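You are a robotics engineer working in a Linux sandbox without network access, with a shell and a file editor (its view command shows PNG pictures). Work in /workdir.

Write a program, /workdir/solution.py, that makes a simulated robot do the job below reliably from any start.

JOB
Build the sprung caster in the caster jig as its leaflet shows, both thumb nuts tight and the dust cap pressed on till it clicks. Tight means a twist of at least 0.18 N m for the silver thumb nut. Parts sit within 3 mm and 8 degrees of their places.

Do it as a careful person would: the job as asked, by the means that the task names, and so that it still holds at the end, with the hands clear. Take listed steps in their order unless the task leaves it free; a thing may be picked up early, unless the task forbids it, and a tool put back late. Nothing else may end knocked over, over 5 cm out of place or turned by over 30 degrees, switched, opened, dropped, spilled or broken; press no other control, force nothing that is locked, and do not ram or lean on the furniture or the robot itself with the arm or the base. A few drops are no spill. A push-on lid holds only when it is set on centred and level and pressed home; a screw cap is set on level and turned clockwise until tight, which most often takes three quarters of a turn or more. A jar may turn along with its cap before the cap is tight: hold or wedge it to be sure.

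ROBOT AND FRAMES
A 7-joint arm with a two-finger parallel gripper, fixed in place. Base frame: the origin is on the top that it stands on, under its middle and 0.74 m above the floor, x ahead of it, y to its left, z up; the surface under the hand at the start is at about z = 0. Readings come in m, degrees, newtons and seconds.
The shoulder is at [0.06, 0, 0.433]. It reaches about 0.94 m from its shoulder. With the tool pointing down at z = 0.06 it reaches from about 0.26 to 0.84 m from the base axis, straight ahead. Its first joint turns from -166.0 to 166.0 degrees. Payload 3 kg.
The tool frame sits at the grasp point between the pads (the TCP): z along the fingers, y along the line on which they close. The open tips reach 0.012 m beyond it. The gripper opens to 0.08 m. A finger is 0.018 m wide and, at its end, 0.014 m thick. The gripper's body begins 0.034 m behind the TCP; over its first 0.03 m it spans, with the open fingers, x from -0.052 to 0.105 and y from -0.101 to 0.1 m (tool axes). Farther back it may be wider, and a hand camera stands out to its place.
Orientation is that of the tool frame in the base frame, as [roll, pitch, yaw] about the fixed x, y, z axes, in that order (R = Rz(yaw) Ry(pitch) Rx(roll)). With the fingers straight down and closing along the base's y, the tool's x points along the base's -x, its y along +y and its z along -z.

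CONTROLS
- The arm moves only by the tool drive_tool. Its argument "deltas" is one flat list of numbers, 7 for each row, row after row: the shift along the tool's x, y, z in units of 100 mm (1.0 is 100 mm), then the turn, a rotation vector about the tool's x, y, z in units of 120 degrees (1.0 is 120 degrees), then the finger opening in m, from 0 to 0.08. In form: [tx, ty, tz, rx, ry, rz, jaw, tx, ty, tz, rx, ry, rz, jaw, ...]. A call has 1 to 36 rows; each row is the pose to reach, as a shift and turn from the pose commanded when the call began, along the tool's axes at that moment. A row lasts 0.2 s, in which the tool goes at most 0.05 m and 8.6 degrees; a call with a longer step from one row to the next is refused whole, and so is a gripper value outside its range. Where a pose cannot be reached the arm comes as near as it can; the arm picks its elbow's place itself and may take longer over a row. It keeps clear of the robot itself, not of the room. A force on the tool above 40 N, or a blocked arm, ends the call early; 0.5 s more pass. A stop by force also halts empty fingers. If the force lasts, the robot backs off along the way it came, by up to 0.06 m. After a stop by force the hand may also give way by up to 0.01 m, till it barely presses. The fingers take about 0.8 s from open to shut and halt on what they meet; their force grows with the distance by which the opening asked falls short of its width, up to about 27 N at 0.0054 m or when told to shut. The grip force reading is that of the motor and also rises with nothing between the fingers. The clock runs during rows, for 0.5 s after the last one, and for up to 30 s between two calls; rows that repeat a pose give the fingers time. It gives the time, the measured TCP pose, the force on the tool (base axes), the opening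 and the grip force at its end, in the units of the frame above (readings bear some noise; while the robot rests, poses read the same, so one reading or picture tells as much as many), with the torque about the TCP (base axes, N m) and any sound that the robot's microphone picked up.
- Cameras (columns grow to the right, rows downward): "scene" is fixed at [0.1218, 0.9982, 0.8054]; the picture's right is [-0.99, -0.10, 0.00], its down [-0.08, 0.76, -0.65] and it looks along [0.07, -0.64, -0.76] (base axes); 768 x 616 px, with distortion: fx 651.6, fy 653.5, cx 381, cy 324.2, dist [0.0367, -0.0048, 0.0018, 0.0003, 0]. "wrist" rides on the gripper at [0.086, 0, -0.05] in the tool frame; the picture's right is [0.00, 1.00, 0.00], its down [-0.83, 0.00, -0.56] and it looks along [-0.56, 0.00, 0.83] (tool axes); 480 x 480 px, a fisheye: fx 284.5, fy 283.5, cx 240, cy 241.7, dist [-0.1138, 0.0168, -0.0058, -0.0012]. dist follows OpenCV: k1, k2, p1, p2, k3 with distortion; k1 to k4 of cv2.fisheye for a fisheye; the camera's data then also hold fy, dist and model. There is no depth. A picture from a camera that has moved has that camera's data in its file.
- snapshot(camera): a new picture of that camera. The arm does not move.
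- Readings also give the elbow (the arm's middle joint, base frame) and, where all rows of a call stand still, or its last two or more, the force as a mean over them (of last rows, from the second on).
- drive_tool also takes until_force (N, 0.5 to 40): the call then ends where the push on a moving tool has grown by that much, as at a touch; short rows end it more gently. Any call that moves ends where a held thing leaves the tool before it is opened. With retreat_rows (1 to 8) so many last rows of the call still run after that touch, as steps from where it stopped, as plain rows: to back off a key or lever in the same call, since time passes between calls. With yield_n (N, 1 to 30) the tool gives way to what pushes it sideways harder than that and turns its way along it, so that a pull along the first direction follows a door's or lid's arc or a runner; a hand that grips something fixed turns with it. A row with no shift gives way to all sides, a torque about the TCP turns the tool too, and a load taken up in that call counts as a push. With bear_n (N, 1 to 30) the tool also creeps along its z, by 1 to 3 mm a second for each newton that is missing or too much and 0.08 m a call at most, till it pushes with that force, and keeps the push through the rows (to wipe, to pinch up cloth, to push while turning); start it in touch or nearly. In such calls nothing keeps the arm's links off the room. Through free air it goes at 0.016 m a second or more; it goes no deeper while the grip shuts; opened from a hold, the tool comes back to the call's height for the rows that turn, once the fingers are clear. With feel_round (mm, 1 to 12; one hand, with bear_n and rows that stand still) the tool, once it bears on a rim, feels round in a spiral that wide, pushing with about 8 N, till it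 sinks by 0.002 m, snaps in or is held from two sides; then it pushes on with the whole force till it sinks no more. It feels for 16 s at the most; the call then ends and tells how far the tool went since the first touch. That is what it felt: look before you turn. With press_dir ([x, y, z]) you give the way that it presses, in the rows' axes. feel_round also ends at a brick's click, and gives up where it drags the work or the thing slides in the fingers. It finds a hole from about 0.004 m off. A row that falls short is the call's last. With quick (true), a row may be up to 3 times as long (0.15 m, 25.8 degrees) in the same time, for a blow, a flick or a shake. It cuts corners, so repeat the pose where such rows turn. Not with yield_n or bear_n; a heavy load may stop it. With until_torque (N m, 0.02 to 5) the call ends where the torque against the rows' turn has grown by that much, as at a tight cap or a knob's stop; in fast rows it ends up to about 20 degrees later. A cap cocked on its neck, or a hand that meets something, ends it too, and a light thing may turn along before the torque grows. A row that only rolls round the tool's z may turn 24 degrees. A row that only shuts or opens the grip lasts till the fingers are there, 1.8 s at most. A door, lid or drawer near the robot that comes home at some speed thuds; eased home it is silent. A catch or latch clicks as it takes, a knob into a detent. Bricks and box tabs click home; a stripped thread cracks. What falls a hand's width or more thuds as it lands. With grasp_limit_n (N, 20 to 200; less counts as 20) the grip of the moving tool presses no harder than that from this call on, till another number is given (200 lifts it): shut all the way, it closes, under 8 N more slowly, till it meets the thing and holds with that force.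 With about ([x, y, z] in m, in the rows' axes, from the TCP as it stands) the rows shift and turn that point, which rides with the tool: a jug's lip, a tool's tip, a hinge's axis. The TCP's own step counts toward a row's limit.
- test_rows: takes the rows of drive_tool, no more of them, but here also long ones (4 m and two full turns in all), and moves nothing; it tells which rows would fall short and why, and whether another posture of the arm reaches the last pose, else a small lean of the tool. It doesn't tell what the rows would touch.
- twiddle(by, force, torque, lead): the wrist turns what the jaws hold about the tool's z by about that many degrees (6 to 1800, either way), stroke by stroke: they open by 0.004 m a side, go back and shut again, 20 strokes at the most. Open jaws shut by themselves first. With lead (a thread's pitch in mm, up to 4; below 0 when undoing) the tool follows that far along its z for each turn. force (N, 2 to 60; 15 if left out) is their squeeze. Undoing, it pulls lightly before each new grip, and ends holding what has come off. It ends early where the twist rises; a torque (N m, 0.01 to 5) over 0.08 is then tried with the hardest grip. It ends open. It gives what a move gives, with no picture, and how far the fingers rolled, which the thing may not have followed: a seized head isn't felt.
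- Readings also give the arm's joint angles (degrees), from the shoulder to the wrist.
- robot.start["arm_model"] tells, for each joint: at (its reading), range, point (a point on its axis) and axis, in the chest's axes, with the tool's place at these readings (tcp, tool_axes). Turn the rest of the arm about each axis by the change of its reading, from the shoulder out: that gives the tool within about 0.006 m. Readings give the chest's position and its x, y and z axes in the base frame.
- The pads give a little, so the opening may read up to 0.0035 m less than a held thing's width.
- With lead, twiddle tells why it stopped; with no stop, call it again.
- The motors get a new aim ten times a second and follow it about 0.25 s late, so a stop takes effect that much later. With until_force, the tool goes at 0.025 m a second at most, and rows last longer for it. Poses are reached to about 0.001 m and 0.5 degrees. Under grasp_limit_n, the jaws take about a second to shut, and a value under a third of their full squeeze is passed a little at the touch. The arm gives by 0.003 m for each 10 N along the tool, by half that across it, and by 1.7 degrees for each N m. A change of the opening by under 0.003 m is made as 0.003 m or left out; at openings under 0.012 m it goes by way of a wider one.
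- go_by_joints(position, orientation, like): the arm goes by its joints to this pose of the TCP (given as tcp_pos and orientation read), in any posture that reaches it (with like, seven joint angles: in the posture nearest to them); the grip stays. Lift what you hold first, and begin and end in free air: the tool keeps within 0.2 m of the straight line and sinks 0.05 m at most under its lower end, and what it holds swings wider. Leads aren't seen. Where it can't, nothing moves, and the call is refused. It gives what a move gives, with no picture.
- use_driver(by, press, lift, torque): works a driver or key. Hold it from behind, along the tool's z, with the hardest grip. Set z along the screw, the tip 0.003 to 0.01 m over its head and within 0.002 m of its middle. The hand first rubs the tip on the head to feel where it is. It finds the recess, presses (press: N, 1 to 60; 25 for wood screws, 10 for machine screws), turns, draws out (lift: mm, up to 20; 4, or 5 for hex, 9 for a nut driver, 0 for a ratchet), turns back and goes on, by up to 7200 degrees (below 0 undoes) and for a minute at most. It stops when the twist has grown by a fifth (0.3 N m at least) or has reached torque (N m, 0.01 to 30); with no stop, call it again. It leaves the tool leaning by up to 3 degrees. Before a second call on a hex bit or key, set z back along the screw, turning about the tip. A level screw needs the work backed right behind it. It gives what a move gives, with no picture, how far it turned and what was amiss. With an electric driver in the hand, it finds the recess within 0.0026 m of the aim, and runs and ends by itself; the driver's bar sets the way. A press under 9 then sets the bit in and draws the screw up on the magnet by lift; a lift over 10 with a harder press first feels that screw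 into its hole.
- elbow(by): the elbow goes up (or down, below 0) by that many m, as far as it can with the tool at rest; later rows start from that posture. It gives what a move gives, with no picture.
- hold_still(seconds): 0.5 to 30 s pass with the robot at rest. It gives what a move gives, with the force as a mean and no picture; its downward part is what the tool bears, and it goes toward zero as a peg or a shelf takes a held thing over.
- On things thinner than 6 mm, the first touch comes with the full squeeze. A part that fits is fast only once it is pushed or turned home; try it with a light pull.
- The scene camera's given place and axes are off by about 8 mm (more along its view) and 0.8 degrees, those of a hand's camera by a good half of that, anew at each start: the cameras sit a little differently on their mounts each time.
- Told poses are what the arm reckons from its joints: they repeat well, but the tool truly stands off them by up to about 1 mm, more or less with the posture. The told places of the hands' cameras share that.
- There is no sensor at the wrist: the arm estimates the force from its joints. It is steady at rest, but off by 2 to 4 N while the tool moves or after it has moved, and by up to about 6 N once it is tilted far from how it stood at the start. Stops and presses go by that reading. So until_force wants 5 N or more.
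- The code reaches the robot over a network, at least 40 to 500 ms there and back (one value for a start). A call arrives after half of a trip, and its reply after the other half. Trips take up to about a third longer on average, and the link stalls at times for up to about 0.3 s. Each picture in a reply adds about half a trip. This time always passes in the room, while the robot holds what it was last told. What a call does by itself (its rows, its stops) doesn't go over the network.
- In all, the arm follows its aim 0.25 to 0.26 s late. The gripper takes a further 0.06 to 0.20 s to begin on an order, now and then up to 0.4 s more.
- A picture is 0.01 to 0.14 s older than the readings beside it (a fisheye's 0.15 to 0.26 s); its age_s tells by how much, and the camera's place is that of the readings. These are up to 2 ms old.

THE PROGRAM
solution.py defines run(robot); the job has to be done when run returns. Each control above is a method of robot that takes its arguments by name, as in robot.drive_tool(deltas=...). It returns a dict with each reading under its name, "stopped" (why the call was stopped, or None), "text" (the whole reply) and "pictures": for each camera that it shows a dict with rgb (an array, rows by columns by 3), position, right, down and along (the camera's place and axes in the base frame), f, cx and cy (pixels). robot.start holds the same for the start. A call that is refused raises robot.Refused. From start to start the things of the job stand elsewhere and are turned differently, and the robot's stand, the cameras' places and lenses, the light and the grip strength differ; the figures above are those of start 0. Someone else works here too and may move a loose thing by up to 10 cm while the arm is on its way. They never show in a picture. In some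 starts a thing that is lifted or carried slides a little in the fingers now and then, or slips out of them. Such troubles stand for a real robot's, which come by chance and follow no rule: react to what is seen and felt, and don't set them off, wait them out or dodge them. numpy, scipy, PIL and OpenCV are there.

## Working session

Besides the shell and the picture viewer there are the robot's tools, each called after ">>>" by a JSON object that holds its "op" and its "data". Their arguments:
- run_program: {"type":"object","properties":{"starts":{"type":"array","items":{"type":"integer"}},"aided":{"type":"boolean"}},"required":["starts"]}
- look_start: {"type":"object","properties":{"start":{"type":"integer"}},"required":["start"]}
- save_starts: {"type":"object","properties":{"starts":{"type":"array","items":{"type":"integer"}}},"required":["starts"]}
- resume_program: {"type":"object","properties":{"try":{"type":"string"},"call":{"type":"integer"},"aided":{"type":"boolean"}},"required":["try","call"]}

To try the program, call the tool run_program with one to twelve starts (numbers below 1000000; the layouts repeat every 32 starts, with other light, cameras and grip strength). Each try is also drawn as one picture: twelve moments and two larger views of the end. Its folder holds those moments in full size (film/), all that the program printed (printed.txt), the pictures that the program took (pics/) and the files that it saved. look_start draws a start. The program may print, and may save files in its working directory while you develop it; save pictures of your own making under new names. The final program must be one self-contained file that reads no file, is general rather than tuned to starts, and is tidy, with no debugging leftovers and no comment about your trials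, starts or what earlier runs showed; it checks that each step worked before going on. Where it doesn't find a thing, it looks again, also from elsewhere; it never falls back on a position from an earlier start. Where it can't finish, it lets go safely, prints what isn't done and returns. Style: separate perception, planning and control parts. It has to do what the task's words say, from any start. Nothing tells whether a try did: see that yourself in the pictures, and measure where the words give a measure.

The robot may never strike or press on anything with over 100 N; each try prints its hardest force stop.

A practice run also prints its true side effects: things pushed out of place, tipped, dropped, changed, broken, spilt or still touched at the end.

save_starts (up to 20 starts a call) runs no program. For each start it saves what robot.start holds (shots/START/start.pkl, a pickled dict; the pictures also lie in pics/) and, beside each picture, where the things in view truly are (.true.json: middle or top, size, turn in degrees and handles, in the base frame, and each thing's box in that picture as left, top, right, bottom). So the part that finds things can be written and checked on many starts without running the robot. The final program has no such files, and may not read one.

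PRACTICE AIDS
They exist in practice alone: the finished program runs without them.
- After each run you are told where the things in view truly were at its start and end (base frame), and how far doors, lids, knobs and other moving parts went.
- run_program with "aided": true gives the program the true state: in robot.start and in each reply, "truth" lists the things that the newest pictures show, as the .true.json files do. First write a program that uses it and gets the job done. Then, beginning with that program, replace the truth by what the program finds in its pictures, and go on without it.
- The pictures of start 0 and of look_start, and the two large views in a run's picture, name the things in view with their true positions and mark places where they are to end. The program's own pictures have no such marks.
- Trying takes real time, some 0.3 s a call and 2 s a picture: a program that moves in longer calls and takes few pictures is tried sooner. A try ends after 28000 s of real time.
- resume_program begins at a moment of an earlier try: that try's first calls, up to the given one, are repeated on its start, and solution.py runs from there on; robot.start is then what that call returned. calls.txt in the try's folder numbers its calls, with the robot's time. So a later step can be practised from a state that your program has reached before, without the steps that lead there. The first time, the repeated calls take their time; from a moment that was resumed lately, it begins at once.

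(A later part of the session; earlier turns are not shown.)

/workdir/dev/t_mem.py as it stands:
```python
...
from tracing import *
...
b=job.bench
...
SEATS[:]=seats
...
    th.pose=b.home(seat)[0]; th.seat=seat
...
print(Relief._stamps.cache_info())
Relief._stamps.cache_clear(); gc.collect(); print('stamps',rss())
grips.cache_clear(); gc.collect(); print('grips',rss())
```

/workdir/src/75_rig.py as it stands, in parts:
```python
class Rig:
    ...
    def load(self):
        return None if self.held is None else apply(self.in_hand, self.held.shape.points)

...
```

View /workdir/dev/v.png

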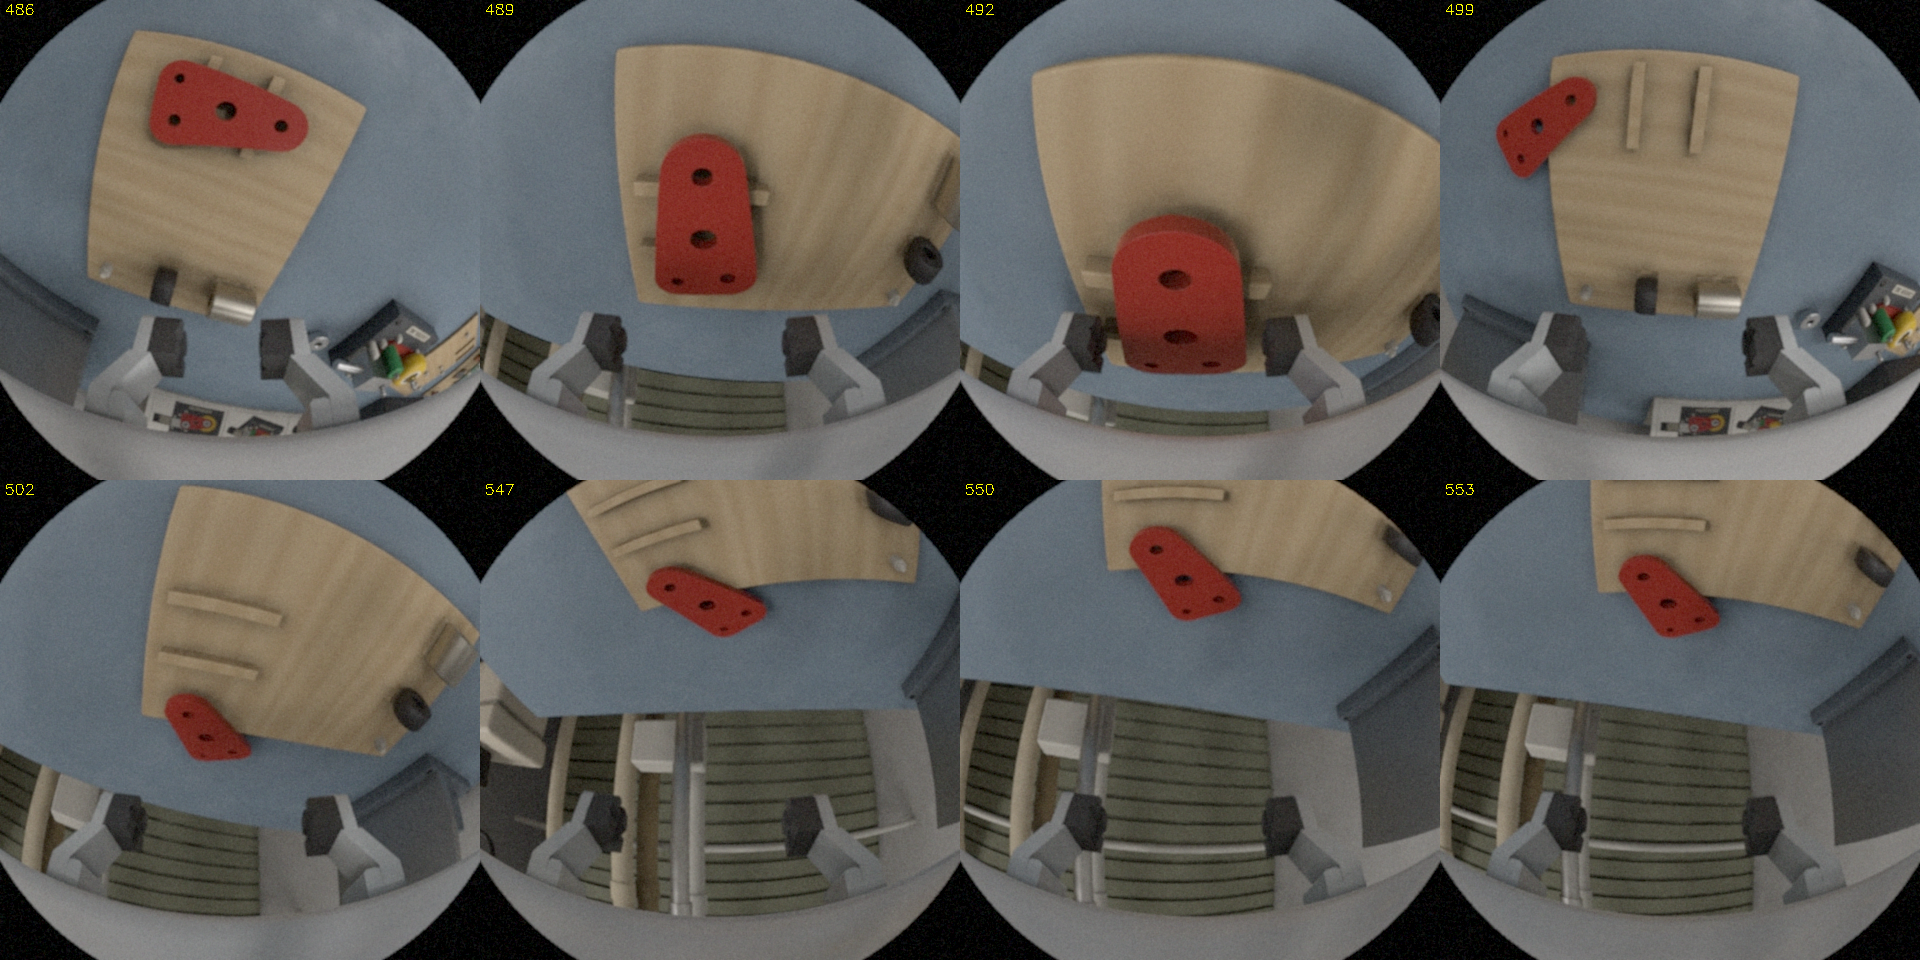

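```bash
cd /workdir; cat src/20_view.py src/25_hand_view.py src/55_clearance.py src/60_routes.py; cat dev/t_mem.py dev/build.py dev/harness.py dev/lib.py
```

```text
# =============================================================================
# Perception: pictures and the fitting of shapes to their edges
# =============================================================================

class View:
    """One picture with its lens and the pose of its camera."""

    tones = None

    def __init__(self, picture, correction=np.eye(4)):
        u, _, vt = np.linalg.svd(np.column_stack([picture["right"], picture["down"], picture["along"]]))
        self.told = pose(picture["position"], u @ vt)
        self.pose = self.told @ correction
        self.focal = np.array([picture["f"], picture.get("fy", picture["f"])], float)
        self.centre = np.array([picture["cx"], picture["cy"]], float)
        self.dist = np.array(picture.get("dist", np.zeros(5)), float)
        self.fisheye = picture.get("model") == "fisheye"
        self.rgb = np.asarray(picture["rgb"])
        self.usable = np.zeros(self.rgb.shape[:2], np.uint8)
        self.usable[3:-3, 3:-3] = 1
        self.blockers = []
        self._slopes = self._edge_maps = None

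    @property
    def eye(self):
        return self.pose[:3, 3]

    def pixel_of(self, q):
        """Pixels of points given in the camera's frame."""
        if self.fisheye:
            radius = np.hypot(q[..., 0], q[..., 1]) + 1e-12
            angle = np.minimum(np.arctan2(radius, q[..., 2]), 1.35)
            bent = angle * np.polyval([*self.dist[3::-1], 1], angle ** 2)
            return q[..., :2] * (bent / radius)[..., None] * self.focal + self.centre
        depth = np.maximum(q[..., 2], 1e-3)
        x, y = np.clip(q[..., 0] / depth, -1.5, 1.5), np.clip(q[..., 1] / depth, -1.5, 1.5)
        k1, k2, p1, p2, k3 = self.dist
        r2 = x * x + y * y
        radial = 1 + r2 * (k1 + r2 * (k2 + r2 * k3))
        flat = [x * radial + 2 * p1 * x * y + p2 * (r2 + 2 * x * x), y * radial + p1 * (r2 + 2 * y * y) + 2 * p2 * x * y]
        return np.stack(flat, -1) * self.focal + self.centre

    def project(self, points):
        return self.pixel_of(apply(inverse(self.pose), points))

    def ray(self, pixels):
        flat = (np.asarray(pixels, float) - self.centre) / self.focal
        if self.fisheye:
            bent = np.hypot(flat[..., 0], flat[..., 1]) + 1e-12
            angle = bent
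            for _ in range(12):
                angle = np.minimum(bent / np.polyval([*self.dist[3::-1], 1], angle ** 2), 1.35)
            q = np.concatenate([flat * (np.sin(angle) / bent)[..., None], np.cos(angle)[..., None]], -1)
        else:
            flat = cv2.undistortPoints(flat.reshape(-1, 1, 2), np.eye(3), self.dist).reshape(flat.shape)
            q = unit(np.concatenate([flat, np.ones_like(flat[..., :1])], -1))
        return q @ self.pose[:3, :3].T

    def at_height(self, pixels, z):
        ray = self.ray(pixels)
        return self.eye + ray * ((z - self.eye[2]) / np.minimum(ray[..., 2], -1e-3))[..., None]

    def shows(self, pixels):
        return sample(self.usable, pixels, cv2.INTER_NEAREST) > 0

    def sees(self, points):
        """Which points lie in the picture with none of the blockers in front of them."""
        seen = self.shows(self.project(points))
        for shape, where in self.blockers:
            seen[seen] = ~shape.hides(apply(inverse(where), points[seen]), apply(inverse(where), self.eye))
        return seen

    def behind(self, shape, where):
        """A copy of the view for use on what lies round and behind this shape."""
        view = copy(self)
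        view.blockers = self.blockers + [(shape, where)]
        return view

    def silhouette(self, shape, where, first_body=0):
        mask = np.zeros_like(self.usable)
        for _, corners in shape.bodies[first_body:]:
            pixels = np.round(self.project(apply(where, corners)) * 16).astype(np.int32)
            cv2.fillConvexPoly(mask, cv2.convexHull(pixels), 1, shift=4)
        return mask

    def slopes(self):
        """Colour gradients, along the columns and along the rows."""
        if self._slopes is None:
            toned = np.sqrt(self.rgb.astype(np.float32) / max(float(np.percentile(self.rgb, 90)), 40.0) + 0.02)
            red, green, blue = cv2.split(toned)
            channels = [cv2.GaussianBlur((red + green + blue) / 3, (0, 0), 0.6),
                        cv2.GaussianBlur(red - blue, (0, 0), 0.8) * 0.8,
                        cv2.GaussianBlur(green - (red + blue) / 2, (0, 0), 0.8) * 0.8]
            colour = cv2.merge(channels)
            self._slopes = cv2.Scharr(colour, -1, 1, 0) / 32, cv2.Scharr(colour, -1, 0, 1) / 32
        return self._slopes

    def edge_maps(self):
        """For eight directions, how near each pixel is to a clear edge that faces that way."""
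        if self._edge_maps is None:
            across, down = self.slopes()
            strength = np.array([np.linalg.norm(across * np.cos(a) + down * np.sin(a), axis=2) for a in np.arange(8) * np.pi / 8])
            aligned = (strength / (strength.max(0) + 1e-6)) ** 4 * np.clip((strength - 0.008) / 0.04, 0, 1)
            spread = [cv2.GaussianBlur(cv2.dilate(m, np.ones((2, 2))), (0, 0), 1.0) for m in aligned]
            self._edge_maps = np.array(spread, np.float32)
        return self._edge_maps


def sample(image, pixels, mode=cv2.INTER_LINEAR):
    """The image's values at an array of (column, row) places; zero outside."""
    pixels = np.asarray(pixels, np.float32)
    count = pixels.size // 2
    padded = np.zeros((count // 1024 + 1, 1024, 2), np.float32)
    padded.reshape(-1, 2)[:count] = pixels.reshape(-1, 2)
    values = cv2.remap(image, padded, None, mode)
    return values.reshape(-1, *image.shape[2:])[:count].reshape(*pixels.shape[:-1], *image.shape[2:])


def edges_in_view(shape, view, in_camera):
    """The shape's edge pieces that the picture should show: index, pixel, normal and weight."""
    index, weight = shape.visible(inverse(in_camera)[:3, 3])
    points = apply(in_camera, shape.points[index])
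    half = shape.spans[index] @ in_camera[:3, :3].T / 2
    pixel = view.pixel_of(points)
    along = view.pixel_of(points + half) - view.pixel_of(points - half)
    keep = view.sees(apply(view.pose, points))
    weight = weight * np.minimum(np.linalg.norm(along, axis=1), 6.0) / 3.0
    return index[keep], pixel[keep], unit(along[keep, ::-1] * [1, -1]), weight[keep]


def edge_strength(view, pixel, normal):
    """How sharply the colour changes along the normal at these pixels."""
    across, down = view.slopes()
    slope = sample(across, pixel) * normal[..., :1] + sample(down, pixel) * normal[..., 1:]
    return np.linalg.norm(slope, axis=-1)


def nearest_edges(view, pixel, normal, reach):
    """For each pixel the offset along its normal to the likeliest edge, and how clear that edge is."""
    step = 0.5
    offsets = np.arange(-reach - step, reach + 1.5 * step, step)
    line = pixel[:, None] + offsets[:, None] * normal[:, None]
    side = normal[:, None, ::-1] * [1, -1]
    strength = sum(edge_strength(view, line + k * side, normal[:, None]) for k in (-1, 0, 1)) / 3
    left, middle, right = strength[:, :-2], strength[:, 1:-1], strength[:, 2:]
    merit = np.sqrt(middle) * np.exp(-0.7 * (offsets[1:-1] / reach) ** 2) * (middle >= left) * (middle > right)
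    best = np.arange(len(pixel)), merit.argmax(1)
    bend = np.minimum(left[best] - 2 * middle[best] + right[best], -1e-9)
    offset = offsets[1:-1][best[1]] + step * np.clip((left[best] - right[best]) / (2 * bend), -1, 1)
    return offset, np.clip((middle[best] - 0.008) / 0.025, 0, 1) * (merit[best] > 0)


def solve_edges(shape, views, in_camera, spread, reaches):
    """Find the parameters for which in_camera(parameters, view) lays the shape on the pictures' edges.

    The spread tells how far each parameter may stray from zero. Returns the parameters and
    the share of the expected edges that the pictures bear out.
    """
    free = np.flatnonzero(spread)
    values, support, spread = np.zeros(len(spread)), 0.0, np.asarray(spread, float)[free]
    for reach in reaches:
        rows, offsets, weights, expected = [], [], [], 1e-9
        for view in views:
            index, pixel, normal, weight = edges_in_view(shape, view, in_camera(values, view))
            if len(index) == 0:
                continue
            offset, clarity = nearest_edges(view, pixel, normal, reach)
            nudged = view.pixel_of(np.array([apply(in_camera(values + 1e-5 * e, view), shape.points[index])
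                                             for e in np.eye(len(values))[free]]))
            rows.append(((nudged - pixel) * normal).sum(2).T / 1e-5)
            offsets.append(offset)
            weights.append(weight * clarity)
            expected += weight.sum()
        if not rows:
            break
        rows, offsets, weights = np.vstack(rows), np.concatenate(offsets), np.concatenate(weights)
        change, scale = np.zeros(len(free)), max(0.25 * reach, 0.45)
        for _ in range(5):
            trust = weights / (1 + ((offsets - rows @ change) / scale) ** 2)
            change = np.linalg.solve(rows.T @ (rows * trust[:, None]) + np.diag(spread ** -2.0),
                                     rows.T @ (trust * offsets) - values[free] / spread ** 2)
        values[free] += change
        support = float(weights @ np.exp(-0.5 * ((offsets - rows @ change) / 0.7) ** 2) / expected)
    return values, support


def fit(shape, views, guess, spread, reaches=(6, 4, 3, 2, 2), axes=np.eye(4), slack=0.0):
    """Refine a pose. The spread is x, y, z in mm, then turns about x, y, z in degrees, all in the given axes.

    With slack, the shape may look that many mm larger or smaller in each picture without seeming nearer or farther,
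    and a picture may be a little out against the last one, the more so the further the hand has turned since.
    """
    pivot = pose(apply(guess, shape.middle), axes[:3, :3])
    from_pivot, spread, errors = inverse(pivot) @ guess, [*(np.array(spread[:3]) * MM), *np.radians(spread[3:])], {}
    for view in views if slack else ():
        sight, turned = pivot[:3, 3] - view.eye, np.linalg.norm(rotation_vector(inverse(view.pose) @ views[-1].pose))
        sideways = frame((0, 0, 0), sight)[:3, :2] * min(turned / 150, 0.5) * MM
        errors[view] = len(spread), np.column_stack([sight * slack * MM / shape.radius, sideways])
        spread += [1, turned > 5, turned > 5]

    def in_camera(values, view):
        first, effects = errors.get(view, (0, np.zeros((3, 3))))
        return inverse(view.pose) @ pose(effects @ values[first:first + 3]) @ pivot @ nudge(values) @ from_pivot

    values, support = solve_edges(shape, views, in_camera, spread, reaches)
    return pivot @ nudge(values) @ from_pivot, support


def hand_view(picture, tool, opening, correction):
    """A picture of the hand's camera, with the lens's black rim and the gripper marked as not the bench."""
    view = View(picture, correction)
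    rows, columns = np.indices(view.usable.shape)
    pixels = np.stack([columns, rows], -1)[::4, ::4]
    sight = view.ray(pixels)
    in_tool = sight @ tool[:3, :3]
    eye = apply(inverse(tool), view.eye)
    on_body = (eye[2] + 0.032) * -in_tool[..., 0] + (eye[0] - 0.023) * in_tool[..., 2] < 0
    lit = sight @ view.pose[:3, 2] > np.cos(np.radians(57))
    view.usable &= cv2.resize((lit & ~on_body).astype(np.uint8), view.usable.shape[::-1], interpolation=cv2.INTER_NEAREST)
    view.blockers.append((block_shape(finger_blocks(opening - 0.001)), tool))
    view.tool = tool
    return view


def calibrate(views, guess):
    """How the hand's camera truly sits on its mount, and the jig's exact pose, from several views of the jig."""
    def jig_at(values):
        return shift(*(guess[:3, 3] * [1, 1, 0] + values[6:9])) @ turn("z", heading(guess[:3, 0]) + np.degrees(values[9]))

    def in_camera(values, view):
        return inverse(view.told @ nudge(values[:6])) @ jig_at(values)

    spread = np.array([0.006] * 3 + [0.015] * 3 + [0.03, 0.03, 0.00015, 0.05])
    marks = np.vstack([corners[:1] for _, corners in SHAPES["jig"].bodies])
    sightings = [view.project(apply(find_jig(view, guess, 0.04, 10)[0], marks)) for view in views]

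    def misses(values):
        pixels = [view.pixel_of(apply(in_camera(values, view), marks)) for view in views]
        return np.append(np.subtract(pixels, sightings), values / spread)

    rough = least_squares(misses, np.zeros(10), x_scale=spread, loss="soft_l1").x
    fine, support = solve_edges(SHAPES["jig"], views, lambda v, view: in_camera(rough + v, view), spread, (5, 4, 3, 2, 2, 2))
    return nudge((rough + fine)[:6]), jig_at(rough + fine), support


# =============================================================================
# Planning: keeping clear of things
# =============================================================================

# Margins are the gaps to be kept beside things and above them.
BARE, CLOSE, TIGHT = (0.0, 0.0), (0.0005, 0.0005), (0.002, 0.0015)
FAIR, ROOMY, WIDE = (0.004, 0.0015), (0.007, 0.0015), (0.012, 0.015)
HAND_POINTS = np.vstack([block_surface(block, 7 if block[5] > -100 else 20) for block in HAND_BODY]
                        + [apply(CAMERA_HOUSING[1], block_surface(CAMERA_HOUSING[0], 7))])
ARM_BALL = 0.075 * unit([(x, y, z) for x in range(-2, 3) for y in range(-2, 3) for z in (-2, -1, 0)])


@lru_cache(64)
def hand_points(opening):
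    """Points all over the hand, in the tool's frame."""
    return np.vstack([HAND_POINTS] + [block_surface(block, 4) for block in finger_blocks(opening)])


class Obstacles:
    """Everything that the arm must keep off. Since all of it is a relief, the way straight up is always free."""

    def __init__(self, bench, without=(), only=None):
        self.bench = bench
        self.solids = bench.solids(without) if only is None else [(t.shape, t.pose, 0.0) for t in only]
        self._reliefs = {}

    def relief(self, margin):
        if margin not in self._reliefs:
            self._reliefs[margin] = Relief(self.bench.jig, self.solids, *margin)
        return self._reliefs[margin]

    def headroom(self, tools, opening, margin, load=None):
        """How far the hand, and a load given as points in its frame, could sink from each pose and still keep the margin."""
        tools = np.reshape(tools, (-1, 4, 4))
        openings, room = np.broadcast_to(opening, len(tools)), np.zeros(len(tools))
        for opening in np.unique(openings):
            points = hand_points(round(opening, 3))
            points = points if load is None else np.vstack([points, load])
            room[openings == opening] = self.relief(margin).headroom(tools[openings == opening], points)
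        return room

    def strain(self, kinematics, tools):
        """A cost for the arm's posture at each pose: infinite if it is out of reach or the forearm would touch something."""
        joints = kinematics.solve(tools)
        _, points, _ = kinematics.chain(np.nan_to_num(joints))
        spine = points[:, 5:6] + np.array([[0], [0.15], [0.3]]) * (points[:, 3:4] - points[:, 5:6])
        skin = spine[:, :, None] + ARM_BALL
        over_stand = np.linalg.norm(skin[..., :2], axis=-1) < 0.18
        clear = ((skin[..., 2] > self.relief(WIDE).under(skin)) | over_stand).all((1, 2))
        cost = (joints[:, 2] / np.radians(50)) ** 2 + (joints[:, 4] / np.radians(60)) ** 2
        return np.where(clear & np.isfinite(cost), cost, np.inf)


# =============================================================================
# Planning: routes and places to look from
# =============================================================================

ROW_TIME, ROW_TURN = 0.2, 8.0
CAMERA_PLACE, CAMERA_TILT = np.array([0.086, 0.0, -0.05]), 34.2


def line(start, end, speed):
    """The rows of a straight move."""
    turning = np.linalg.norm(rotation_vector(inverse(start) @ end)) / ROW_TURN
    count = int(np.ceil(max(distance(start[:3, 3], end[:3, 3]) / (speed * ROW_TIME), turning, 1) - 1e-6))
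    return [between(start, end, (k + 1) / count) for k in range(count)]


def looking_at(point, facing, pitch, slant, range_):
    """The tool's pose from which the camera sees the point that far off, slant degrees from straight down."""
    hand = hand_pose((0, 0, 0), facing, pitch)
    sight = apply(turn("z", facing) @ turn("y", -slant), -UP)
    return pose(np.asarray(point) - range_ * sight - apply(hand, CAMERA_PLACE)) @ hand


def in_sight(bench, tool, points, farthest):
    """Which of the points the hand's camera would show well: from above, not too far off and with nothing in front."""
    camera = tool @ pose(CAMERA_PLACE) @ turn("y", -CAMERA_TILT)
    sight = apply(inverse(camera), points)
    length = np.linalg.norm(sight, axis=1)
    seen = (sight[:, 2] > 0.72 * length) & (sight[:, 0] > -0.22 * length) & (length < farthest)
    seen &= camera[2, 3] - points[:, 2] > 0.75 * length
    for shape, where in bench.blockers():
        seen[seen] = ~shape.hides(apply(inverse(where), points[seen]), apply(inverse(where), camera[:3, 3]))
    return seen


def roof_corners(heights):
    """Where the lowest profile that bends only downward, and is nowhere under these heights, has its corners."""
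    corners = [0]
    while corners[-1] < len(heights) - 1:
        ahead = heights[corners[-1] + 1:] - heights[corners[-1]]
        slopes = ahead / np.arange(1, len(ahead) + 1)
        corners.append(corners[-1] + 1 + np.flatnonzero(slopes > slopes.max() - 1e-9)[-1])
    return corners


@lru_cache(None)
def ways_to_look(range_, slant):
    """Tool poses that look at the origin, and a cost for how far each is from the wished view along x."""
    options = [(looking_at((0, 0, 0), swing, pitch, slant + flatter, range_ + farther),
                abs(swing) / 60 + abs(pitch) / 25 + flatter / 15 + farther / 0.04)
               for swing in range(-180, 180, 30) for pitch in (0, -15, 15, -30) for flatter in (0, 15, 30)
               for farther in (0, 0.04, 0.09) if -18 < CAMERA_TILT - pitch - slant - flatter < 34]
    return np.array([tool for tool, _ in options]), np.array([cost for _, cost in options])


def cheapest(costs):
    """The indices of the finite costs, the lowest first."""
    order = np.argsort(costs, kind="stable")
    return order[np.isfinite(costs[order])]


class Router:
    """Finds ways for the hand that the arm can follow and that touch nothing."""

    SPEED = 0.2

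    def __init__(self, kinematics):
        self.kinematics = kinematics

    def _polar(self, tool):
        """Radius, bearing, height, twist and lean: in these terms a straight line swings round the shoulder."""
        kin = self.kinematics
        bearing, twist = kin.bearing(tool[:3, 3]), kin.twist(tool)
        lean = rotation_vector(inverse(hand_pose((0, 0, 0), bearing + twist)) @ pose(axes=tool[:3, :3]))
        return np.array([distance(tool[:2, 3], kin.shoulder[:2]), bearing, tool[2, 3], twist, *lean])

    def _cartesian(self, polar):
        radius, bearing, height, twist = polar[:, :4].T
        tools = np.tile(hand_pose(self.kinematics.shoulder * [1, 1, 0], 0), (len(polar), 1, 1))
        facing = Rotation.from_rotvec(np.outer(bearing + twist, UP), degrees=True).as_matrix()
        tools[:, :3, :3] = facing @ tools[:, :3, :3] @ Rotation.from_rotvec(polar[:, 4:], degrees=True).as_matrix()
        return moved(tools, np.column_stack([radius * np.cos(np.radians(bearing)), radius * np.sin(np.radians(bearing)), height]))

    def _steps(self, a, b, length, degrees):
        """Even steps from a to b in polar terms, none of which shifts or turns the hand by more than that."""
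        tools = self._cartesian(np.linspace(a, b, 11))
        shifts = distance(tools[1:, :3, 3], tools[:-1, :3, 3])
        turns = Rotation.from_matrix(tools[1:, :3, :3] @ tools[:-1, :3, :3].transpose(0, 2, 1)).magnitude()
        count = int(np.ceil(10 * max(shifts.max() / length, np.degrees(turns.max()) / degrees) - 1e-6))
        return np.linspace(a, b, count + 1)[1:]

    def _over_things(self, obstacles, stops, opening, load, squeeze):
        """The corners of a way through the stops that is raised as far as it must be.

        With squeeze, it may pass things closely near its ends, which lets it leave the foot of a wall.
        """
        legs = [stops[:1]] + [self._steps(a, b, 0.01, 4) for a, b in zip(stops, stops[1:])]
        way = np.vstack(legs)
        room = obstacles.headroom(self._cartesian(way), opening, WIDE, load)
        if squeeze:
            ends = np.r_[:min(4, len(way)), -min(4, len(way)):0]
            room[ends] = obstacles.headroom(self._cartesian(way[ends]), opening, TIGHT, load) - WIDE[1]
        heights = way[:, 2] + np.ceil(np.maximum(-room, 0) / 0.01) * 0.01
        corners = roof_corners(heights)
        way[:, 2] = np.interp(np.arange(len(way)), corners, heights[corners])
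        return way[np.union1d(corners, np.cumsum([len(leg) for leg in legs]) - 1)]

    def routes(self, obstacles, start, goal, opening, load=None):
        """Clear ways from start to goal as rows, the most direct first."""
        a, b = self._polar(start), self._polar(goal)
        detours = [[], *([[np.clip(p[0], near, far), p[1], max(p[2], low), p[3], *p[4:] * leaning] for p in (a, b)]
                         for near, far, low, leaning in ((0.33, 0.70, 0, 1), (0.36, 0.62, 0.15, 0)))]
        options = []
        for squeeze in (False, True):
            for rank, vias in enumerate(detours):
                corners = self._over_things(obstacles, np.array([a, *vias, b]), opening, load, squeeze)
                options.append((rank + 2 * squeeze + corners[:, 2].max() / 0.05, corners))
        for _, corners in sorted(options, key=lambda option: option[0]):
            stops = [a, *corners, b]
            rows = np.vstack([self._steps(p, q, self.SPEED * ROW_TIME, ROW_TURN) for p, q in zip(stops, stops[1:])] + [b])
            path = self._cartesian(rows)
            if np.isfinite(obstacles.strain(self.kinematics, path[1:] if len(path) > 1 else path)).all():
                yield list(path)

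    def rate_views(self, obstacles, tools, costs, opening):
        """The costs of looking from these poses, with the arm's strain added; infinite where the hand has no room."""
        costs = np.where(obstacles.headroom(tools, opening, WIDE) > 0.005, costs, np.inf)
        free = np.isfinite(costs)
        costs[free] += obstacles.strain(self.kinematics, tools[free])
        return costs

    def viewpoints(self, obstacles, point, facing, range_, slant, opening):
        """Tool poses that give a clear sight of the point, those nearest to the wished view first."""
        tools, costs = ways_to_look(range_, slant)
        tools = pose(point) @ turn("z", facing) @ tools
        surround = point + np.vstack([np.column_stack([circle(0.015, count=6), np.zeros(6)]), [0, 0, 0]])
        sight = (tools[:, :3, :3] @ CAMERA_PLACE + tools[:, :3, 3])[:, None, None] - surround[:, None]
        rays = surround[:, None] + np.linspace(0.15, 0.9, 16)[:, None] * sight
        hidden = (rays[..., 2] < obstacles.relief(BARE).under(rays)).any(2).mean(1)
        return tools[cheapest(self.rate_views(obstacles, tools, costs + 6 * hidden, opening))]

    def lookouts(self, obstacles, start, points, range_, opening):
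        """Tool poses from which many of the points show, the most rewarding first, each with those that it shows."""
        kin = self.kinematics
        aims = points[np.unique(np.round(points[:, :2] / (0.25 * range_)), axis=0, return_index=True)[1]]
        stances = ((0, 10, 10), (0, -10, 30), (70, 10, 10), (-70, 10, 10), (110, 0, 25), (-100, 0, 25))
        tools = np.array([looking_at(aim, kin.bearing(aim) + twist, pitch, slant, range_)
                          for aim in aims for twist, pitch, slant in stances])
        effort = 4 + 4 * distance(start[:3, 3], tools[:, :3, 3]) + np.abs(kin.twist(tools) - kin.twist(start)) / 100
        effort = self.rate_views(obstacles, tools, effort, opening)
        options = [(in_sight(obstacles.bench, tools[k], points, 1.3 * range_), k) for k in cheapest(effort)]
        return [(tools[k], seen) for seen, k in sorted(options, key=lambda option: -option[0].sum() / effort[option[1]])]
import resource,gc
print('py',rss())
from tracing import *
print('import',rss())
n,job,seats=pickle.load(open('/workdir/runs/039_start161/ck04.pkl','rb'))
b=job.bench
for t in b.things: t.shape=SHAPES[t.kind]
SEATS[:]=seats
print('load',rss())
for seat in SEATS[4:]:
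    th=b.loose(seat.kind)[0]; P=GripPlanner(job.kinematics,b,th,seat); d=next(P.direct(),None)
    print(seat.name,len(grips(seat.kind)),rss())
    for k in range(3): list(islice(job.rig.router.routes(job.rig.obstacles(),job.rig.arm.aim,hand_pose(th.middle+.1*UP,0),.05,None),3))
    print('  routes',rss())
    th.pose=b.home(seat)[0]; th.seat=seat
gc.collect(); print('gc',rss())
print(Relief._stamps.cache_info())
Relief._stamps.cache_clear(); gc.collect(); print('stamps',rss())
grips.cache_clear(); gc.collect(); print('grips',rss())
"""python build.py [dev|noscrew|final]: write /workdir/solution.py"""
import glob,sys
mode=sys.argv[1]
if mode=='final':
    text=open('/workdir/dev/header.txt').read()+''.join(open(f).read() for f in sorted(glob.glob('/workdir/src/*.py')))
else:
    text="import sys\nsys.path.insert(0,'/workdir/dev')\nfrom tracing import *\n"+("no_screwing()\n" if mode=='noscrew' else "")+"run=traced_run\n"
open('/workdir/solution.py','w').write(text)
from devlib import *
import os
class Counted:
    def __init__(s,robot,n=0):
        s._r=robot; s.n=n; s.start=robot.start; s.Refused=robot.Refused; s.truth={}; s.verbose=False; s._see(robot.start)
    def _see(s,r):
        if r.get('truth'): s.last_truth=r['truth']
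    def __getattr__(s,name):
        if name.startswith('_') or name=='last_truth': raise AttributeError(name)
        f=getattr(s._r,name)
        def g(**k):
            s.n+=1; r=f(**k); s._see(r)
            if s.verbose and name not in('snapshot','test_rows'):
                t=r['text'].split('\n'); t=[l for l in t if not l.startswith(('tcp_pos','orientation','joint','elbow','chest','wrist_force','moment','gripper_','clock','truth'))]
                print(f"  [{s.n}] {name} F={np.round(r['wrist_force'],1)} w={r['gripper_width']*1000:.1f} {' | '.join(t)[:260]}")
            return r
        return g
def checkpoint(obj,rig,tag):
    robot=rig.arm.robot; rig.arm.robot=None
    try: pickle.dump((robot.n,obj),open(f'ck_{tag}.pkl','wb'))
    finally: rig.arm.robot=robot
    print('checkpoint',tag,'call',robot.n)
def p6(P): return f"{np.round(P[:3,3]*1000,2)} {np.round(rotation_vector(P),2)}"
import glob,pickle,sys,time,json
sys.path.insert(0,'/workdir/dev')
for _f in sorted(glob.glob('/workdir/src/*.py')):
    exec(compile(open(_f).read(),_f,'exec'))
from mont import mont
np.set_printoptions(precision=4,suppress=True,linewidth=170)
MOUNT0=pose([0.086,0,-0.05],np.array([[0,1,0],[-0.8267,0,-0.5625],[-0.5625,0,0.8267]]).T)
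def handmask(v):
    yy,xx=np.mgrid[:480,:480]
    v.usable[(np.hypot(xx-240,yy-241)>262)|(yy>400)]=0
def lv(f,corr=np.eye(4),cam='wrist',fing=True):
    o=pickle.load(open(f,'rb')); v=View(o['pictures'][cam],corr); v.o=o
    if cam=='wrist':
        handmask(v)
        if fing: v.usable[315:,50:160]=0; v.usable[315:,330:440]=0
    return v
def draw(v,items,size=120,sc=4,centre=None,gamma=0.7):
    px=[edges_in_view(s,v,inverse(v.pose)@p)[1] for s,p in items]
    allp=np.vstack(px)
    c=centre if centre is not None else ((allp.min(0)+allp.max(0))/2 if len(allp) else v.project(items[0][1][:3,3]))
    o=np.array(c)-size/2
    M=np.array([[sc,0,-o[0]*sc],[0,sc,-o[1]*sc]],float)
    im=cv2.warpAffine(np.ascontiguousarray(v.rgb[:,:,::-1]),M,(int(size*sc),int(size*sc)),flags=cv2.INTER_CUBIC)
    im=(255*(im/255.)**gamma).astype(np.uint8)
    for k,p in enumerate(px):
        for q in p: cv2.circle(im,tuple(np.round((q-o)*sc*16).astype(int).tolist()),16,[(0,255,0),(255,0,255),(0,255,255),(255,255,0)][k%4],-1,cv2.LINE_AA,4)
    return im
def bundle(build,par,sig,views,place,reaches=(8,6,4,3,2,2,2),pv=None):
    """fit shape parameters too. build(par)->Shape, place(par,k,view)->in_camera"""
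    par=np.array(par,float);p0=par.copy();sig=np.array(sig,float)
    for reach in reaches:
        S=build(par);h=np.minimum(sig*1e-3,1e-3)
        Ss=[build(par+h*e).points for e in np.eye(len(par))]
        J=[];r=[];w=[];vi=[]
        for k,v in enumerate(views):
            idx,px,n,wt=edges_in_view(S,v,place(par,k,v))
            if not len(idx): continue
            off,cl=nearest_edges(v,px,n,reach)
            J.append(np.column_stack([((v.pixel_of(apply(place(par+h*e,k,v),P[idx]))-px)*n).sum(1)/hh for e,P,hh in zip(np.eye(len(par)),Ss,h)]))
            r.append(off);w.append(wt*cl);vi.append(np.full(len(off),k))
        J=np.vstack(J);r=np.concatenate(r);w=np.concatenate(w);vi=np.concatenate(vi);d=np.zeros(len(par));sc=max(.25*reach,.45)
        for _ in range(6):
            t=w/(1+((r-J@d)/sc)**2);H=J.T@(J*t[:,None])+np.diag(sig**-2.)
            d=np.linalg.solve(H,J.T@(t*r)-(par-p0)/sig**2)
        par+=d
    e=r-J@d
    print('rms per view',np.round([np.sqrt(np.average(np.minimum(e[vi==k]**2,1),weights=w[vi==k]+1e-9)) for k in np.unique(vi)],2))
    return par,np.sqrt(np.diag(np.linalg.inv(H)))
```

```bash
cd /workdir; cat src/50_kinematics.py src/30_plan_view.py; cat dev/header.txt; cat dev/t_plan.py; cat dev/ed.py; grep -h "grasp plain" runs/04*/log.txt runs/039*/log.txt | cut -c1-150
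```

```text
# =============================================================================
# Planning: the arm's kinematics
# =============================================================================

class Kinematics:
    """The arm's chain, from the model that the robot gives at the start. It works on many poses at once."""

    def __init__(self, start):
        model = start["arm_model"]
        chest = pose(start["chest position"], np.array(start["chest axes"], float).T)
        self.at = np.radians(model["at"])
        low, high = np.array(model["range"], float).T
        spare = np.array([5, 5, 5, 2, 5, 3, 10])
        self.low, self.high = np.radians(low + spare), np.radians(high - spare)
        self.low[3] = np.radians(38)
        self.points = apply(chest, model["point"])
        self.axes = unit(np.array(model["axis"]) @ chest[:3, :3].T)
        self.screws = np.zeros((7, 4, 4))
        self.screws[:, :3, :3] = np.cross(np.eye(3), self.axes[:, None])
        self.screws[:, :3, 3] = np.cross(self.points, self.axes)
        self.tool = measured_pose(start)
        self.shoulder = self.points[1]

    def chain(self, joints):
        """For rows of joint angles: the tool's poses, and each joint's point and axis."""
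        link, points, axes = np.tile(np.eye(4), (len(joints), 1, 1)), [], []
        for angle, point, axis, screw in zip((joints - self.at).T[..., None, None], self.points, self.axes, self.screws):
            points.append(link[:, :3, :3] @ point + link[:, :3, 3])
            axes.append(link[:, :3, :3] @ axis)
            link = link @ (np.eye(4) + np.sin(angle) * screw + (1 - np.cos(angle)) * (screw @ screw))
        return link @ self.tool, np.stack(points, 1), np.stack(axes, 1)

    def _step(self, joints, targets, tidy):
        """One step toward the targets. Returns the new joint angles and how far off the old ones were."""
        tools, points, axes = self.chain(joints)
        turning = Rotation.from_matrix(targets[:, :3, :3] @ tools[:, :3, :3].transpose(0, 2, 1)).as_rotvec()
        error = np.hstack([targets[:, :3, 3] - tools[:, :3, 3], 0.3 * turning])
        miss = np.linalg.norm(error, axis=1)
        error = (error * 0.12 / np.maximum(miss, 0.12)[:, None])[..., None]
        effects = np.concatenate([np.cross(axes, tools[:, None, :3, 3] - points), 0.3 * axes], 2)
        wish, free = -tidy * joints * [0, 0, 0.15, 0, 0.05, 0, 0], np.ones_like(joints)
        for _ in range(2):
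            rows = effects * free[..., None]
            jacobian = rows.transpose(0, 2, 1)
            weights = np.linalg.solve(jacobian @ rows + 2e-4 * np.eye(6), error - jacobian @ wish[..., None])
            change = wish * free + (rows @ weights)[..., 0]
            free[((joints <= self.low) & (change < 0)) | ((joints >= self.high) & (change > 0))] = 0
        return np.clip(joints + change, self.low, self.high), miss

    def solve(self, targets):
        """Joint angles for each target in the plain elbow-up posture, with room to spare; NaN where there are none."""
        targets = np.reshape(targets, (-1, 4, 4))
        joints = np.tile(np.radians([0, 30, 0, 125, 0, 25, 0]), (len(targets), 1))
        joints[:, 0], joints[:, 6] = np.radians(self.bearing(targets[:, :3, 3])), -np.radians(self.twist(targets))
        unsolved = np.arange(len(targets))
        for step in range(25):
            if len(unsolved):
                joints[unsolved], miss = self._step(joints[unsolved], targets[unsolved], step < 6)
                unsolved = unsolved[(miss > 0.001) | (step < 6)]
        joints[unsolved] = np.nan
        return joints

    def bearing(self, positions):
        return heading(np.asarray(positions) - self.shoulder)

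    def twist(self, tools):
        """How far the hand is turned about its own z from facing away from the shoulder."""
        x, z = tools[..., :3, 0], tools[..., :3, 2]
        level_x = x + x[..., 2:] * (z - UP) / np.maximum(1 - z[..., 2:], 1e-6)
        return (heading(-level_x) - self.bearing(tools[..., :3, 3]) + 125) % 360 - 125


def measured_pose(reading):
    return pose(reading["tcp_pos"], Rotation.from_euler("xyz", reading["orientation"], degrees=True).as_matrix())


def hand_pose(position, facing, pitch=0.0):
    """Fingers down, the camera looking along the heading; a pitch above 0 lifts the camera's side."""
    return pose(position) @ turn("z", facing) @ turn("y", pitch) @ pose(axes=np.diag([-1.0, 1.0, -1.0]))


# =============================================================================
# Perception: the bench from above, and the jig on it
# =============================================================================

class Chart:
    """A square grid laid on the bench, for pictures redrawn as if from straight above."""

    def __init__(self, centre, half_size, cell):
        self.cell = cell
        self.corner = np.asarray(centre)[:2] - half_size
        steps = np.arange(int(round(2 * half_size / cell)) + 1) * cell
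        self.places = np.stack(np.meshgrid(steps, steps), -1) + self.corner

    def points(self, z):
        return np.dstack([self.places, np.broadcast_to(z, self.places.shape[:2])])

    def draw(self, view, z):
        """The view redrawn for things at height z, and where it shows the bench."""
        pixels = view.project(self.points(z))
        return sample(view.rgb, pixels).astype(np.float32), view.shows(pixels)

    def merge(self, views, images, z):
        """The mean of one image for each view; a view counts the more, the steeper it looks down."""
        points, total, count = self.points(z), 0.0, 0.05
        for view, image in zip(views, images):
            weight = view.sees(points) * np.clip(unit(view.eye - points)[..., 2] - 0.55, 0, 1)
            total, count = total + weight * sample(image.astype(np.float32), view.project(points)), count + weight
        return (total / count).astype(np.float32)

    def place(self, index):
        return self.corner + np.asarray(index, float) * self.cell


def jig_template(facing, lean, cell):
    """How bright the jig looks from above, when things that stand on it seem to lean that far per unit of height."""
    half = int(0.1 / cell)
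    image, mask = np.zeros((2, 2 * half + 1, 2 * half + 1), np.float32)

    def paint(target, points, value):
        points = apply(turn("z", facing), points)
        flat = points[:, :2] + lean * (points[:, 2:] - JIG_TOP * MM)
        cv2.fillConvexPoly(target, cv2.convexHull(np.round((flat / cell + half) * 16).astype(np.int32)), value, shift=4)

    plate, *fittings = (corners for _, corners in SHAPES["jig"].bodies)
    paint(mask, plate[plate[:, 2] > 0], 1.0)
    for corners in fittings:
        paint(image, corners, 1.0)
    return cv2.GaussianBlur(image, (0, 0), 1.0), mask


def find_jig(view, guess, half_size, swing):
    """The jig's pose in one picture and the support for it, sought that far and that many degrees from a guess."""
    chart = Chart(guess[:3, 3], half_size + 0.1, 0.003)
    rgb, shown = chart.draw(view, JIG_TOP * MM)
    grey = cv2.GaussianBlur(rgb.min(2), (0, 0), 0.8)
    detail = np.log(grey + 15) - np.log(cv2.medianBlur(grey.astype(np.uint8), 15) + 15.0).astype(np.float32)
    detail = np.clip(detail, 0, 0.9) * cv2.erode(shown.astype(np.uint8), np.ones((9, 9)))
    sight = guess[:3, 3] - view.eye
    candidates = []
    for facing in heading(guess[:3, 0]) + np.arange(-swing, swing + 1, 5):
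        image, mask = jig_template(facing, sight[:2] / -sight[2], chart.cell)
        pattern = (image - (image * mask).sum() / mask.sum()) * mask
        energy = cv2.matchTemplate(detail ** 2, mask, cv2.TM_CCORR)
        match = cv2.matchTemplate(detail, pattern, cv2.TM_CCORR) / np.sqrt(energy + 3) / np.linalg.norm(pattern)
        _, score, _, spot = cv2.minMaxLoc(match)
        candidates.append((score, facing, *chart.place(np.array(spot) + len(image) // 2)))
    fits = [fit(SHAPES["jig"], [view], shift(x, y) @ turn("z", facing), (10, 10, 6, 1, 1, 5))
            for _, facing, x, y in sorted(candidates, reverse=True)[:4]]
    return max(fits, key=lambda found: found[1])
"""Builds the sprung caster in the caster jig, in the order of its leaflet.

Perception lays shapes of the jig, the boards and the parts on the edges in the cameras' pictures.
Planning chooses grips, routes and places to look from over a height map of the bench.
Control takes each part to its seat, feels it home and looks at the result before it goes on.
"""

from data import *
BS=pickle.load(open('/workdir/dev/benches.pkl','rb'))
def bench_for(s):
    start=pickle.load(open(f'/workdir/shots/{s}/start.pkl','rb')); J,things=BS[s]; b=Bench(J)
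    for k,P in things:
        if not any(t.kind==k and distance(t.pose[:3,3],P[:3,3])<.01 for t in b.things): b.things.append(Thing(k,P))
    if not b.loose('leaflet'): b.things.append(Thing('leaflet',J@shift(.05,.40)))
    return b,Kinematics(start)
def sty(g): return 'rough' if g.style=='rough' else f"{g.style[0] if g.style[0]=='endways' else ''}p{g.style[1]}d{g.style[2]}"+('1stud' if g.width<.01 else '')
def do_haul(b,H,h):
    b.hauled_from.setdefault(H.board.kind,H.board.pose); M=h.motions[-1]; g,a=H.strayed(M)
    for t in H.cargo: t.pose=M@t.pose
    return f"haul(w{h.grip.width*1000:.0f} {(h.shifts[-1,:2]*1000).round()} n{len(h.shifts)-1} off{g*1000:.0f}/{a:.0f})"
def do_park(b,th,p):
    T=p.goals[0][0]; th.pose=T@turn_onto(settled(th.kind,T[2,:3]),T[2,:3]); th.pose=set_on_floor(b,th.shape,pose(axes=th.pose[:3,:3]),th.middle)
    if p.grip.style=='rough':
        W=p.where@p.grip.tool; R=RoughGrips(None,None,Thing(th.kind,p.where)); pu,sk=R._purchase(W[None])
        return f'rough(lean{angle_between(W[:3,2],-UP):.0f} purchase{pu[0]*1000:.1f} skew{sk[0]:.0f})'
    return f'park({sty(p.grip)},t{angle_between(T[:3,2],UP):.0f})'
if __name__=='__main__':
  for s in [int(a) for a in sys.argv[1:]] or range(32):
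    b,kin=bench_for(s); out=[]; t0=time.time()
    for seat in SEATS[1:]:
        for th in b.loose(seat.kind):
            if distance(th.middle,b.jig[:3,3])<.2 and not GripPlanner(kin,b.foreseen(seat),th,seat).picks:
                p=next(GripPlanner(kin,b,th,seat).by_parking(),None)
                if p: out.append(f'early {th.kind} '+do_park(b,th,p))
    for seat in SEATS:
        th=b.loose(seat.kind)[0]; note=''
        for k in range(5):
            P=GripPlanner(kin,b,th,seat); d=next(P.direct(),None)
            if d:
                g=d.grip; c=next(c for c,w,gg in P.picks if gg is g and w is d.where)
                if note or c>3.2 or angle_between((d.where@g.tool)[:3,2],-UP)>25: out.append(f'{seat.name}:{note}{sty(g)} c{c:.1f}')
                break
            p=next(P.by_parking(),None)
            if p is None:
                t1=time.time(); H=[HaulPlanner(kin,b,B) for B in b.boards() if th in b.riders(B)]; hs=H and H[0].uncovering(th)
                if hs: note+=do_haul(b,H[0],hs[0])+f'{time.time()-t1:.0f}s '; continue
                p=next(P.by_rough_grip(),None); note+=f'{time.time()-t1:.0f}s'
            if p is None: out.append(f'{seat.name}:{note}**NONE{len(P.picks)}** at {th.middle.round(3)}'); break
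            note+=do_park(b,th,p)
        else: out.append(f'{seat.name}:{note}**LOOP**')
        th.pose=b.home(seat)[0]; th.seat=seat
    for B in b.boards():
        H=HaulPlanner(kin,b,B)
        if H.strayed(np.eye(4))[0]>.035: t1=time.time(); hs=H.returning(); out.append('back '+(do_haul(b,H,hs[0]) if hs else '**NONE**')+f'{time.time()-t1:.0f}s')
    print(s,'; '.join(out),f'{time.time()-t0:.0f}s',flush=True)
import glob
def ed(prefix,*pairs):
    p=glob.glob(f'/workdir/src/{prefix}*')[0] if prefix[0].isdigit() else prefix; s=open(p).read()
    for a,b in zip(pairs[::2],pairs[1::2]):
        assert s.count(a)==1,(s.count(a),a[:80]); s=s.replace(a,b)
    open(p,'w').write(s)
def cut(prefix,first,last,new):
    """replace from the start of `first` up to (not including) `last`; last=None: to the end"""
    p=glob.glob(f'/workdir/src/{prefix}*')[0]; s=open(p).read(); assert s.count(first)==1,first
    i=s.index(first); j=len(s) if last is None else s.index(last,i+1); open(p,'w').write(s[:i]+new+s[j:])
[299 t437] grasp plain leg True style (((33.0, 3.2, 3), 275.5), 0, 10.6) w48.2 twist 159 lean 0 (12s)
[300 t442] grasp plain leg True style (((33.0, 3.2, 3), 275.5), 0, 10.6) w47.4 twist 104 lean 0 (11s)
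[351 t525] grasp plain leg True style (((33.0, 3.2, 3), 275.5), 10, 10.6) w47.6 twist 57 lean 10 (14s)
[416 t709] grasp plain leg True style (((33.0, 3.2, 3), 95.5), -30, 8) w47.9 twist 8 lean 30 (15s)
[337 t476] grasp plain leg True style (((33.0, 3.2, 3), 275.5), -30, 8) w48.9 twist 77 lean 30 (13s)
[348 t646] grasp plain leg True style (((33.0, 3.2, 3), 275.5), 0, 10.6) w47.5 twist 106 lean 0 (15s)
[329 t578] grasp plain leg True style (((33.0, 3.2, 3), 95.5), 0, 10.6) w47.9 twist -28 lean 0 (15s)
[352 t568] grasp plain leg True style (((33.0, 3.2, 3), 95.5), -10, 10.6) w47.5 twist -22 lean 10 (13s)
[300 t527] grasp plain leg True style (((33.0, 3.2, 3), 95.5), -10, 10.6) w47.3 twist -18 lean 10 (15s)
```

```bash
cd /workdir; python - <<'E'
import json,glob
f=sorted(glob.glob('shots/3/**/*.true.json',recursive=True))[0]; print(f)
d=json.load(open(f))
for t in (d if isinstance(d,list) else d.get('things',d)):
    if 'nut' in str(t.get('name')): print(t)
E
cat dev/devlib.py | head -20; free -m; cat runs/041_start220/printed.txt; grep -n -A3 'twiddle' runs/032*/printed.txt | head -20
```

```text
shots/3/pics/000_scene.true.json
{'name': 'silver thumb nut', 'centre': [0.845, 0.291, 0.008], 'size': [0.025, 0.025, 0.016], 'yaw': -98.0, 'tilt': 0, 'foot_top_z': [0.0, 0.016], 'box': [70, 512, 99, 538]}
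{'name': 'silver thumb nut', 'centre': [0.414, -0.041, 0.013], 'size': [0.025, 0.025, 0.016], 'yaw': -12.0, 'tilt': 90, 'foot_top_z': [-0.003, 0.029], 'box': [391, 284, 409, 301]}
from lib import *
KINDS={'studded fork leg':'studded leg','plain fork leg':'plain leg','gold axle spacer':'spacer','blue-sealed bearing':'bearing','black crush tube':'tube','yellow urethane wheel':'wheel','green bumper':'bumper','fork crown':'crown','stem barrel':'barrel','silver thumb nut':'nut','black dust cap':'cap','caster leaflet':'leaflet','narrow caster kitting board':'narrow board','wide caster kitting board':'wide board'}
def truth_things(T):
    out=[]
    for t in T:
        k=KINDS.get(t['name']);c=np.array(t['centre']);Y=turn('z',t['yaw'])
        if k=='tube': b=pose(c*[1,1,0])@Y@shift(-.062,.08);out.append(Thing('wide board',b));out+=[Thing(n,b@p) for n,p in KIT['wide board']]
        if k=='plain leg': b=pose(c*[1,1,0])@Y@shift(0,.069);out.append(Thing('narrow board',b));out+=[Thing(n,b@p) for n,p in KIT['narrow board']]
        if k=='studded leg': out.append(Thing(k,pose(c)@Y@shift(-.0322,-.0052,-.0315)))
        if k in('wheel','bumper','nut'): out.append(Thing(k,pose(c)))
        if k=='leaflet': out.append(Thing(k,pose(c*[1,1,0])@Y))
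    return out
def save_view(v,name,**extra):
    d=dict(v.__dict__); d['_slopes']=d['_edge_maps']=None; d['blockers']=[]; d.update(extra); pickle.dump(d,open(name+'.vw','wb'))
def load_view(f):
    v=View.__new__(View); v.__dict__.update(pickle.load(open(f,'rb'))); v._edge_maps=None
    if v.fisheye: v.blockers=[(block_shape(finger_blocks(getattr(v,'opening',0.08)-0.001)),v.tool)]
    return v
def start_rig(robot):
    rig=Rig(robot);sc=View(robot.start['pictures']['scene'])
               total        used        free      shared  buff/cache   available
Mem:            3984         350        3613          13         255        3634
Swap:              0           0           0
The caster is built.
real 2673s cpu 76s
```

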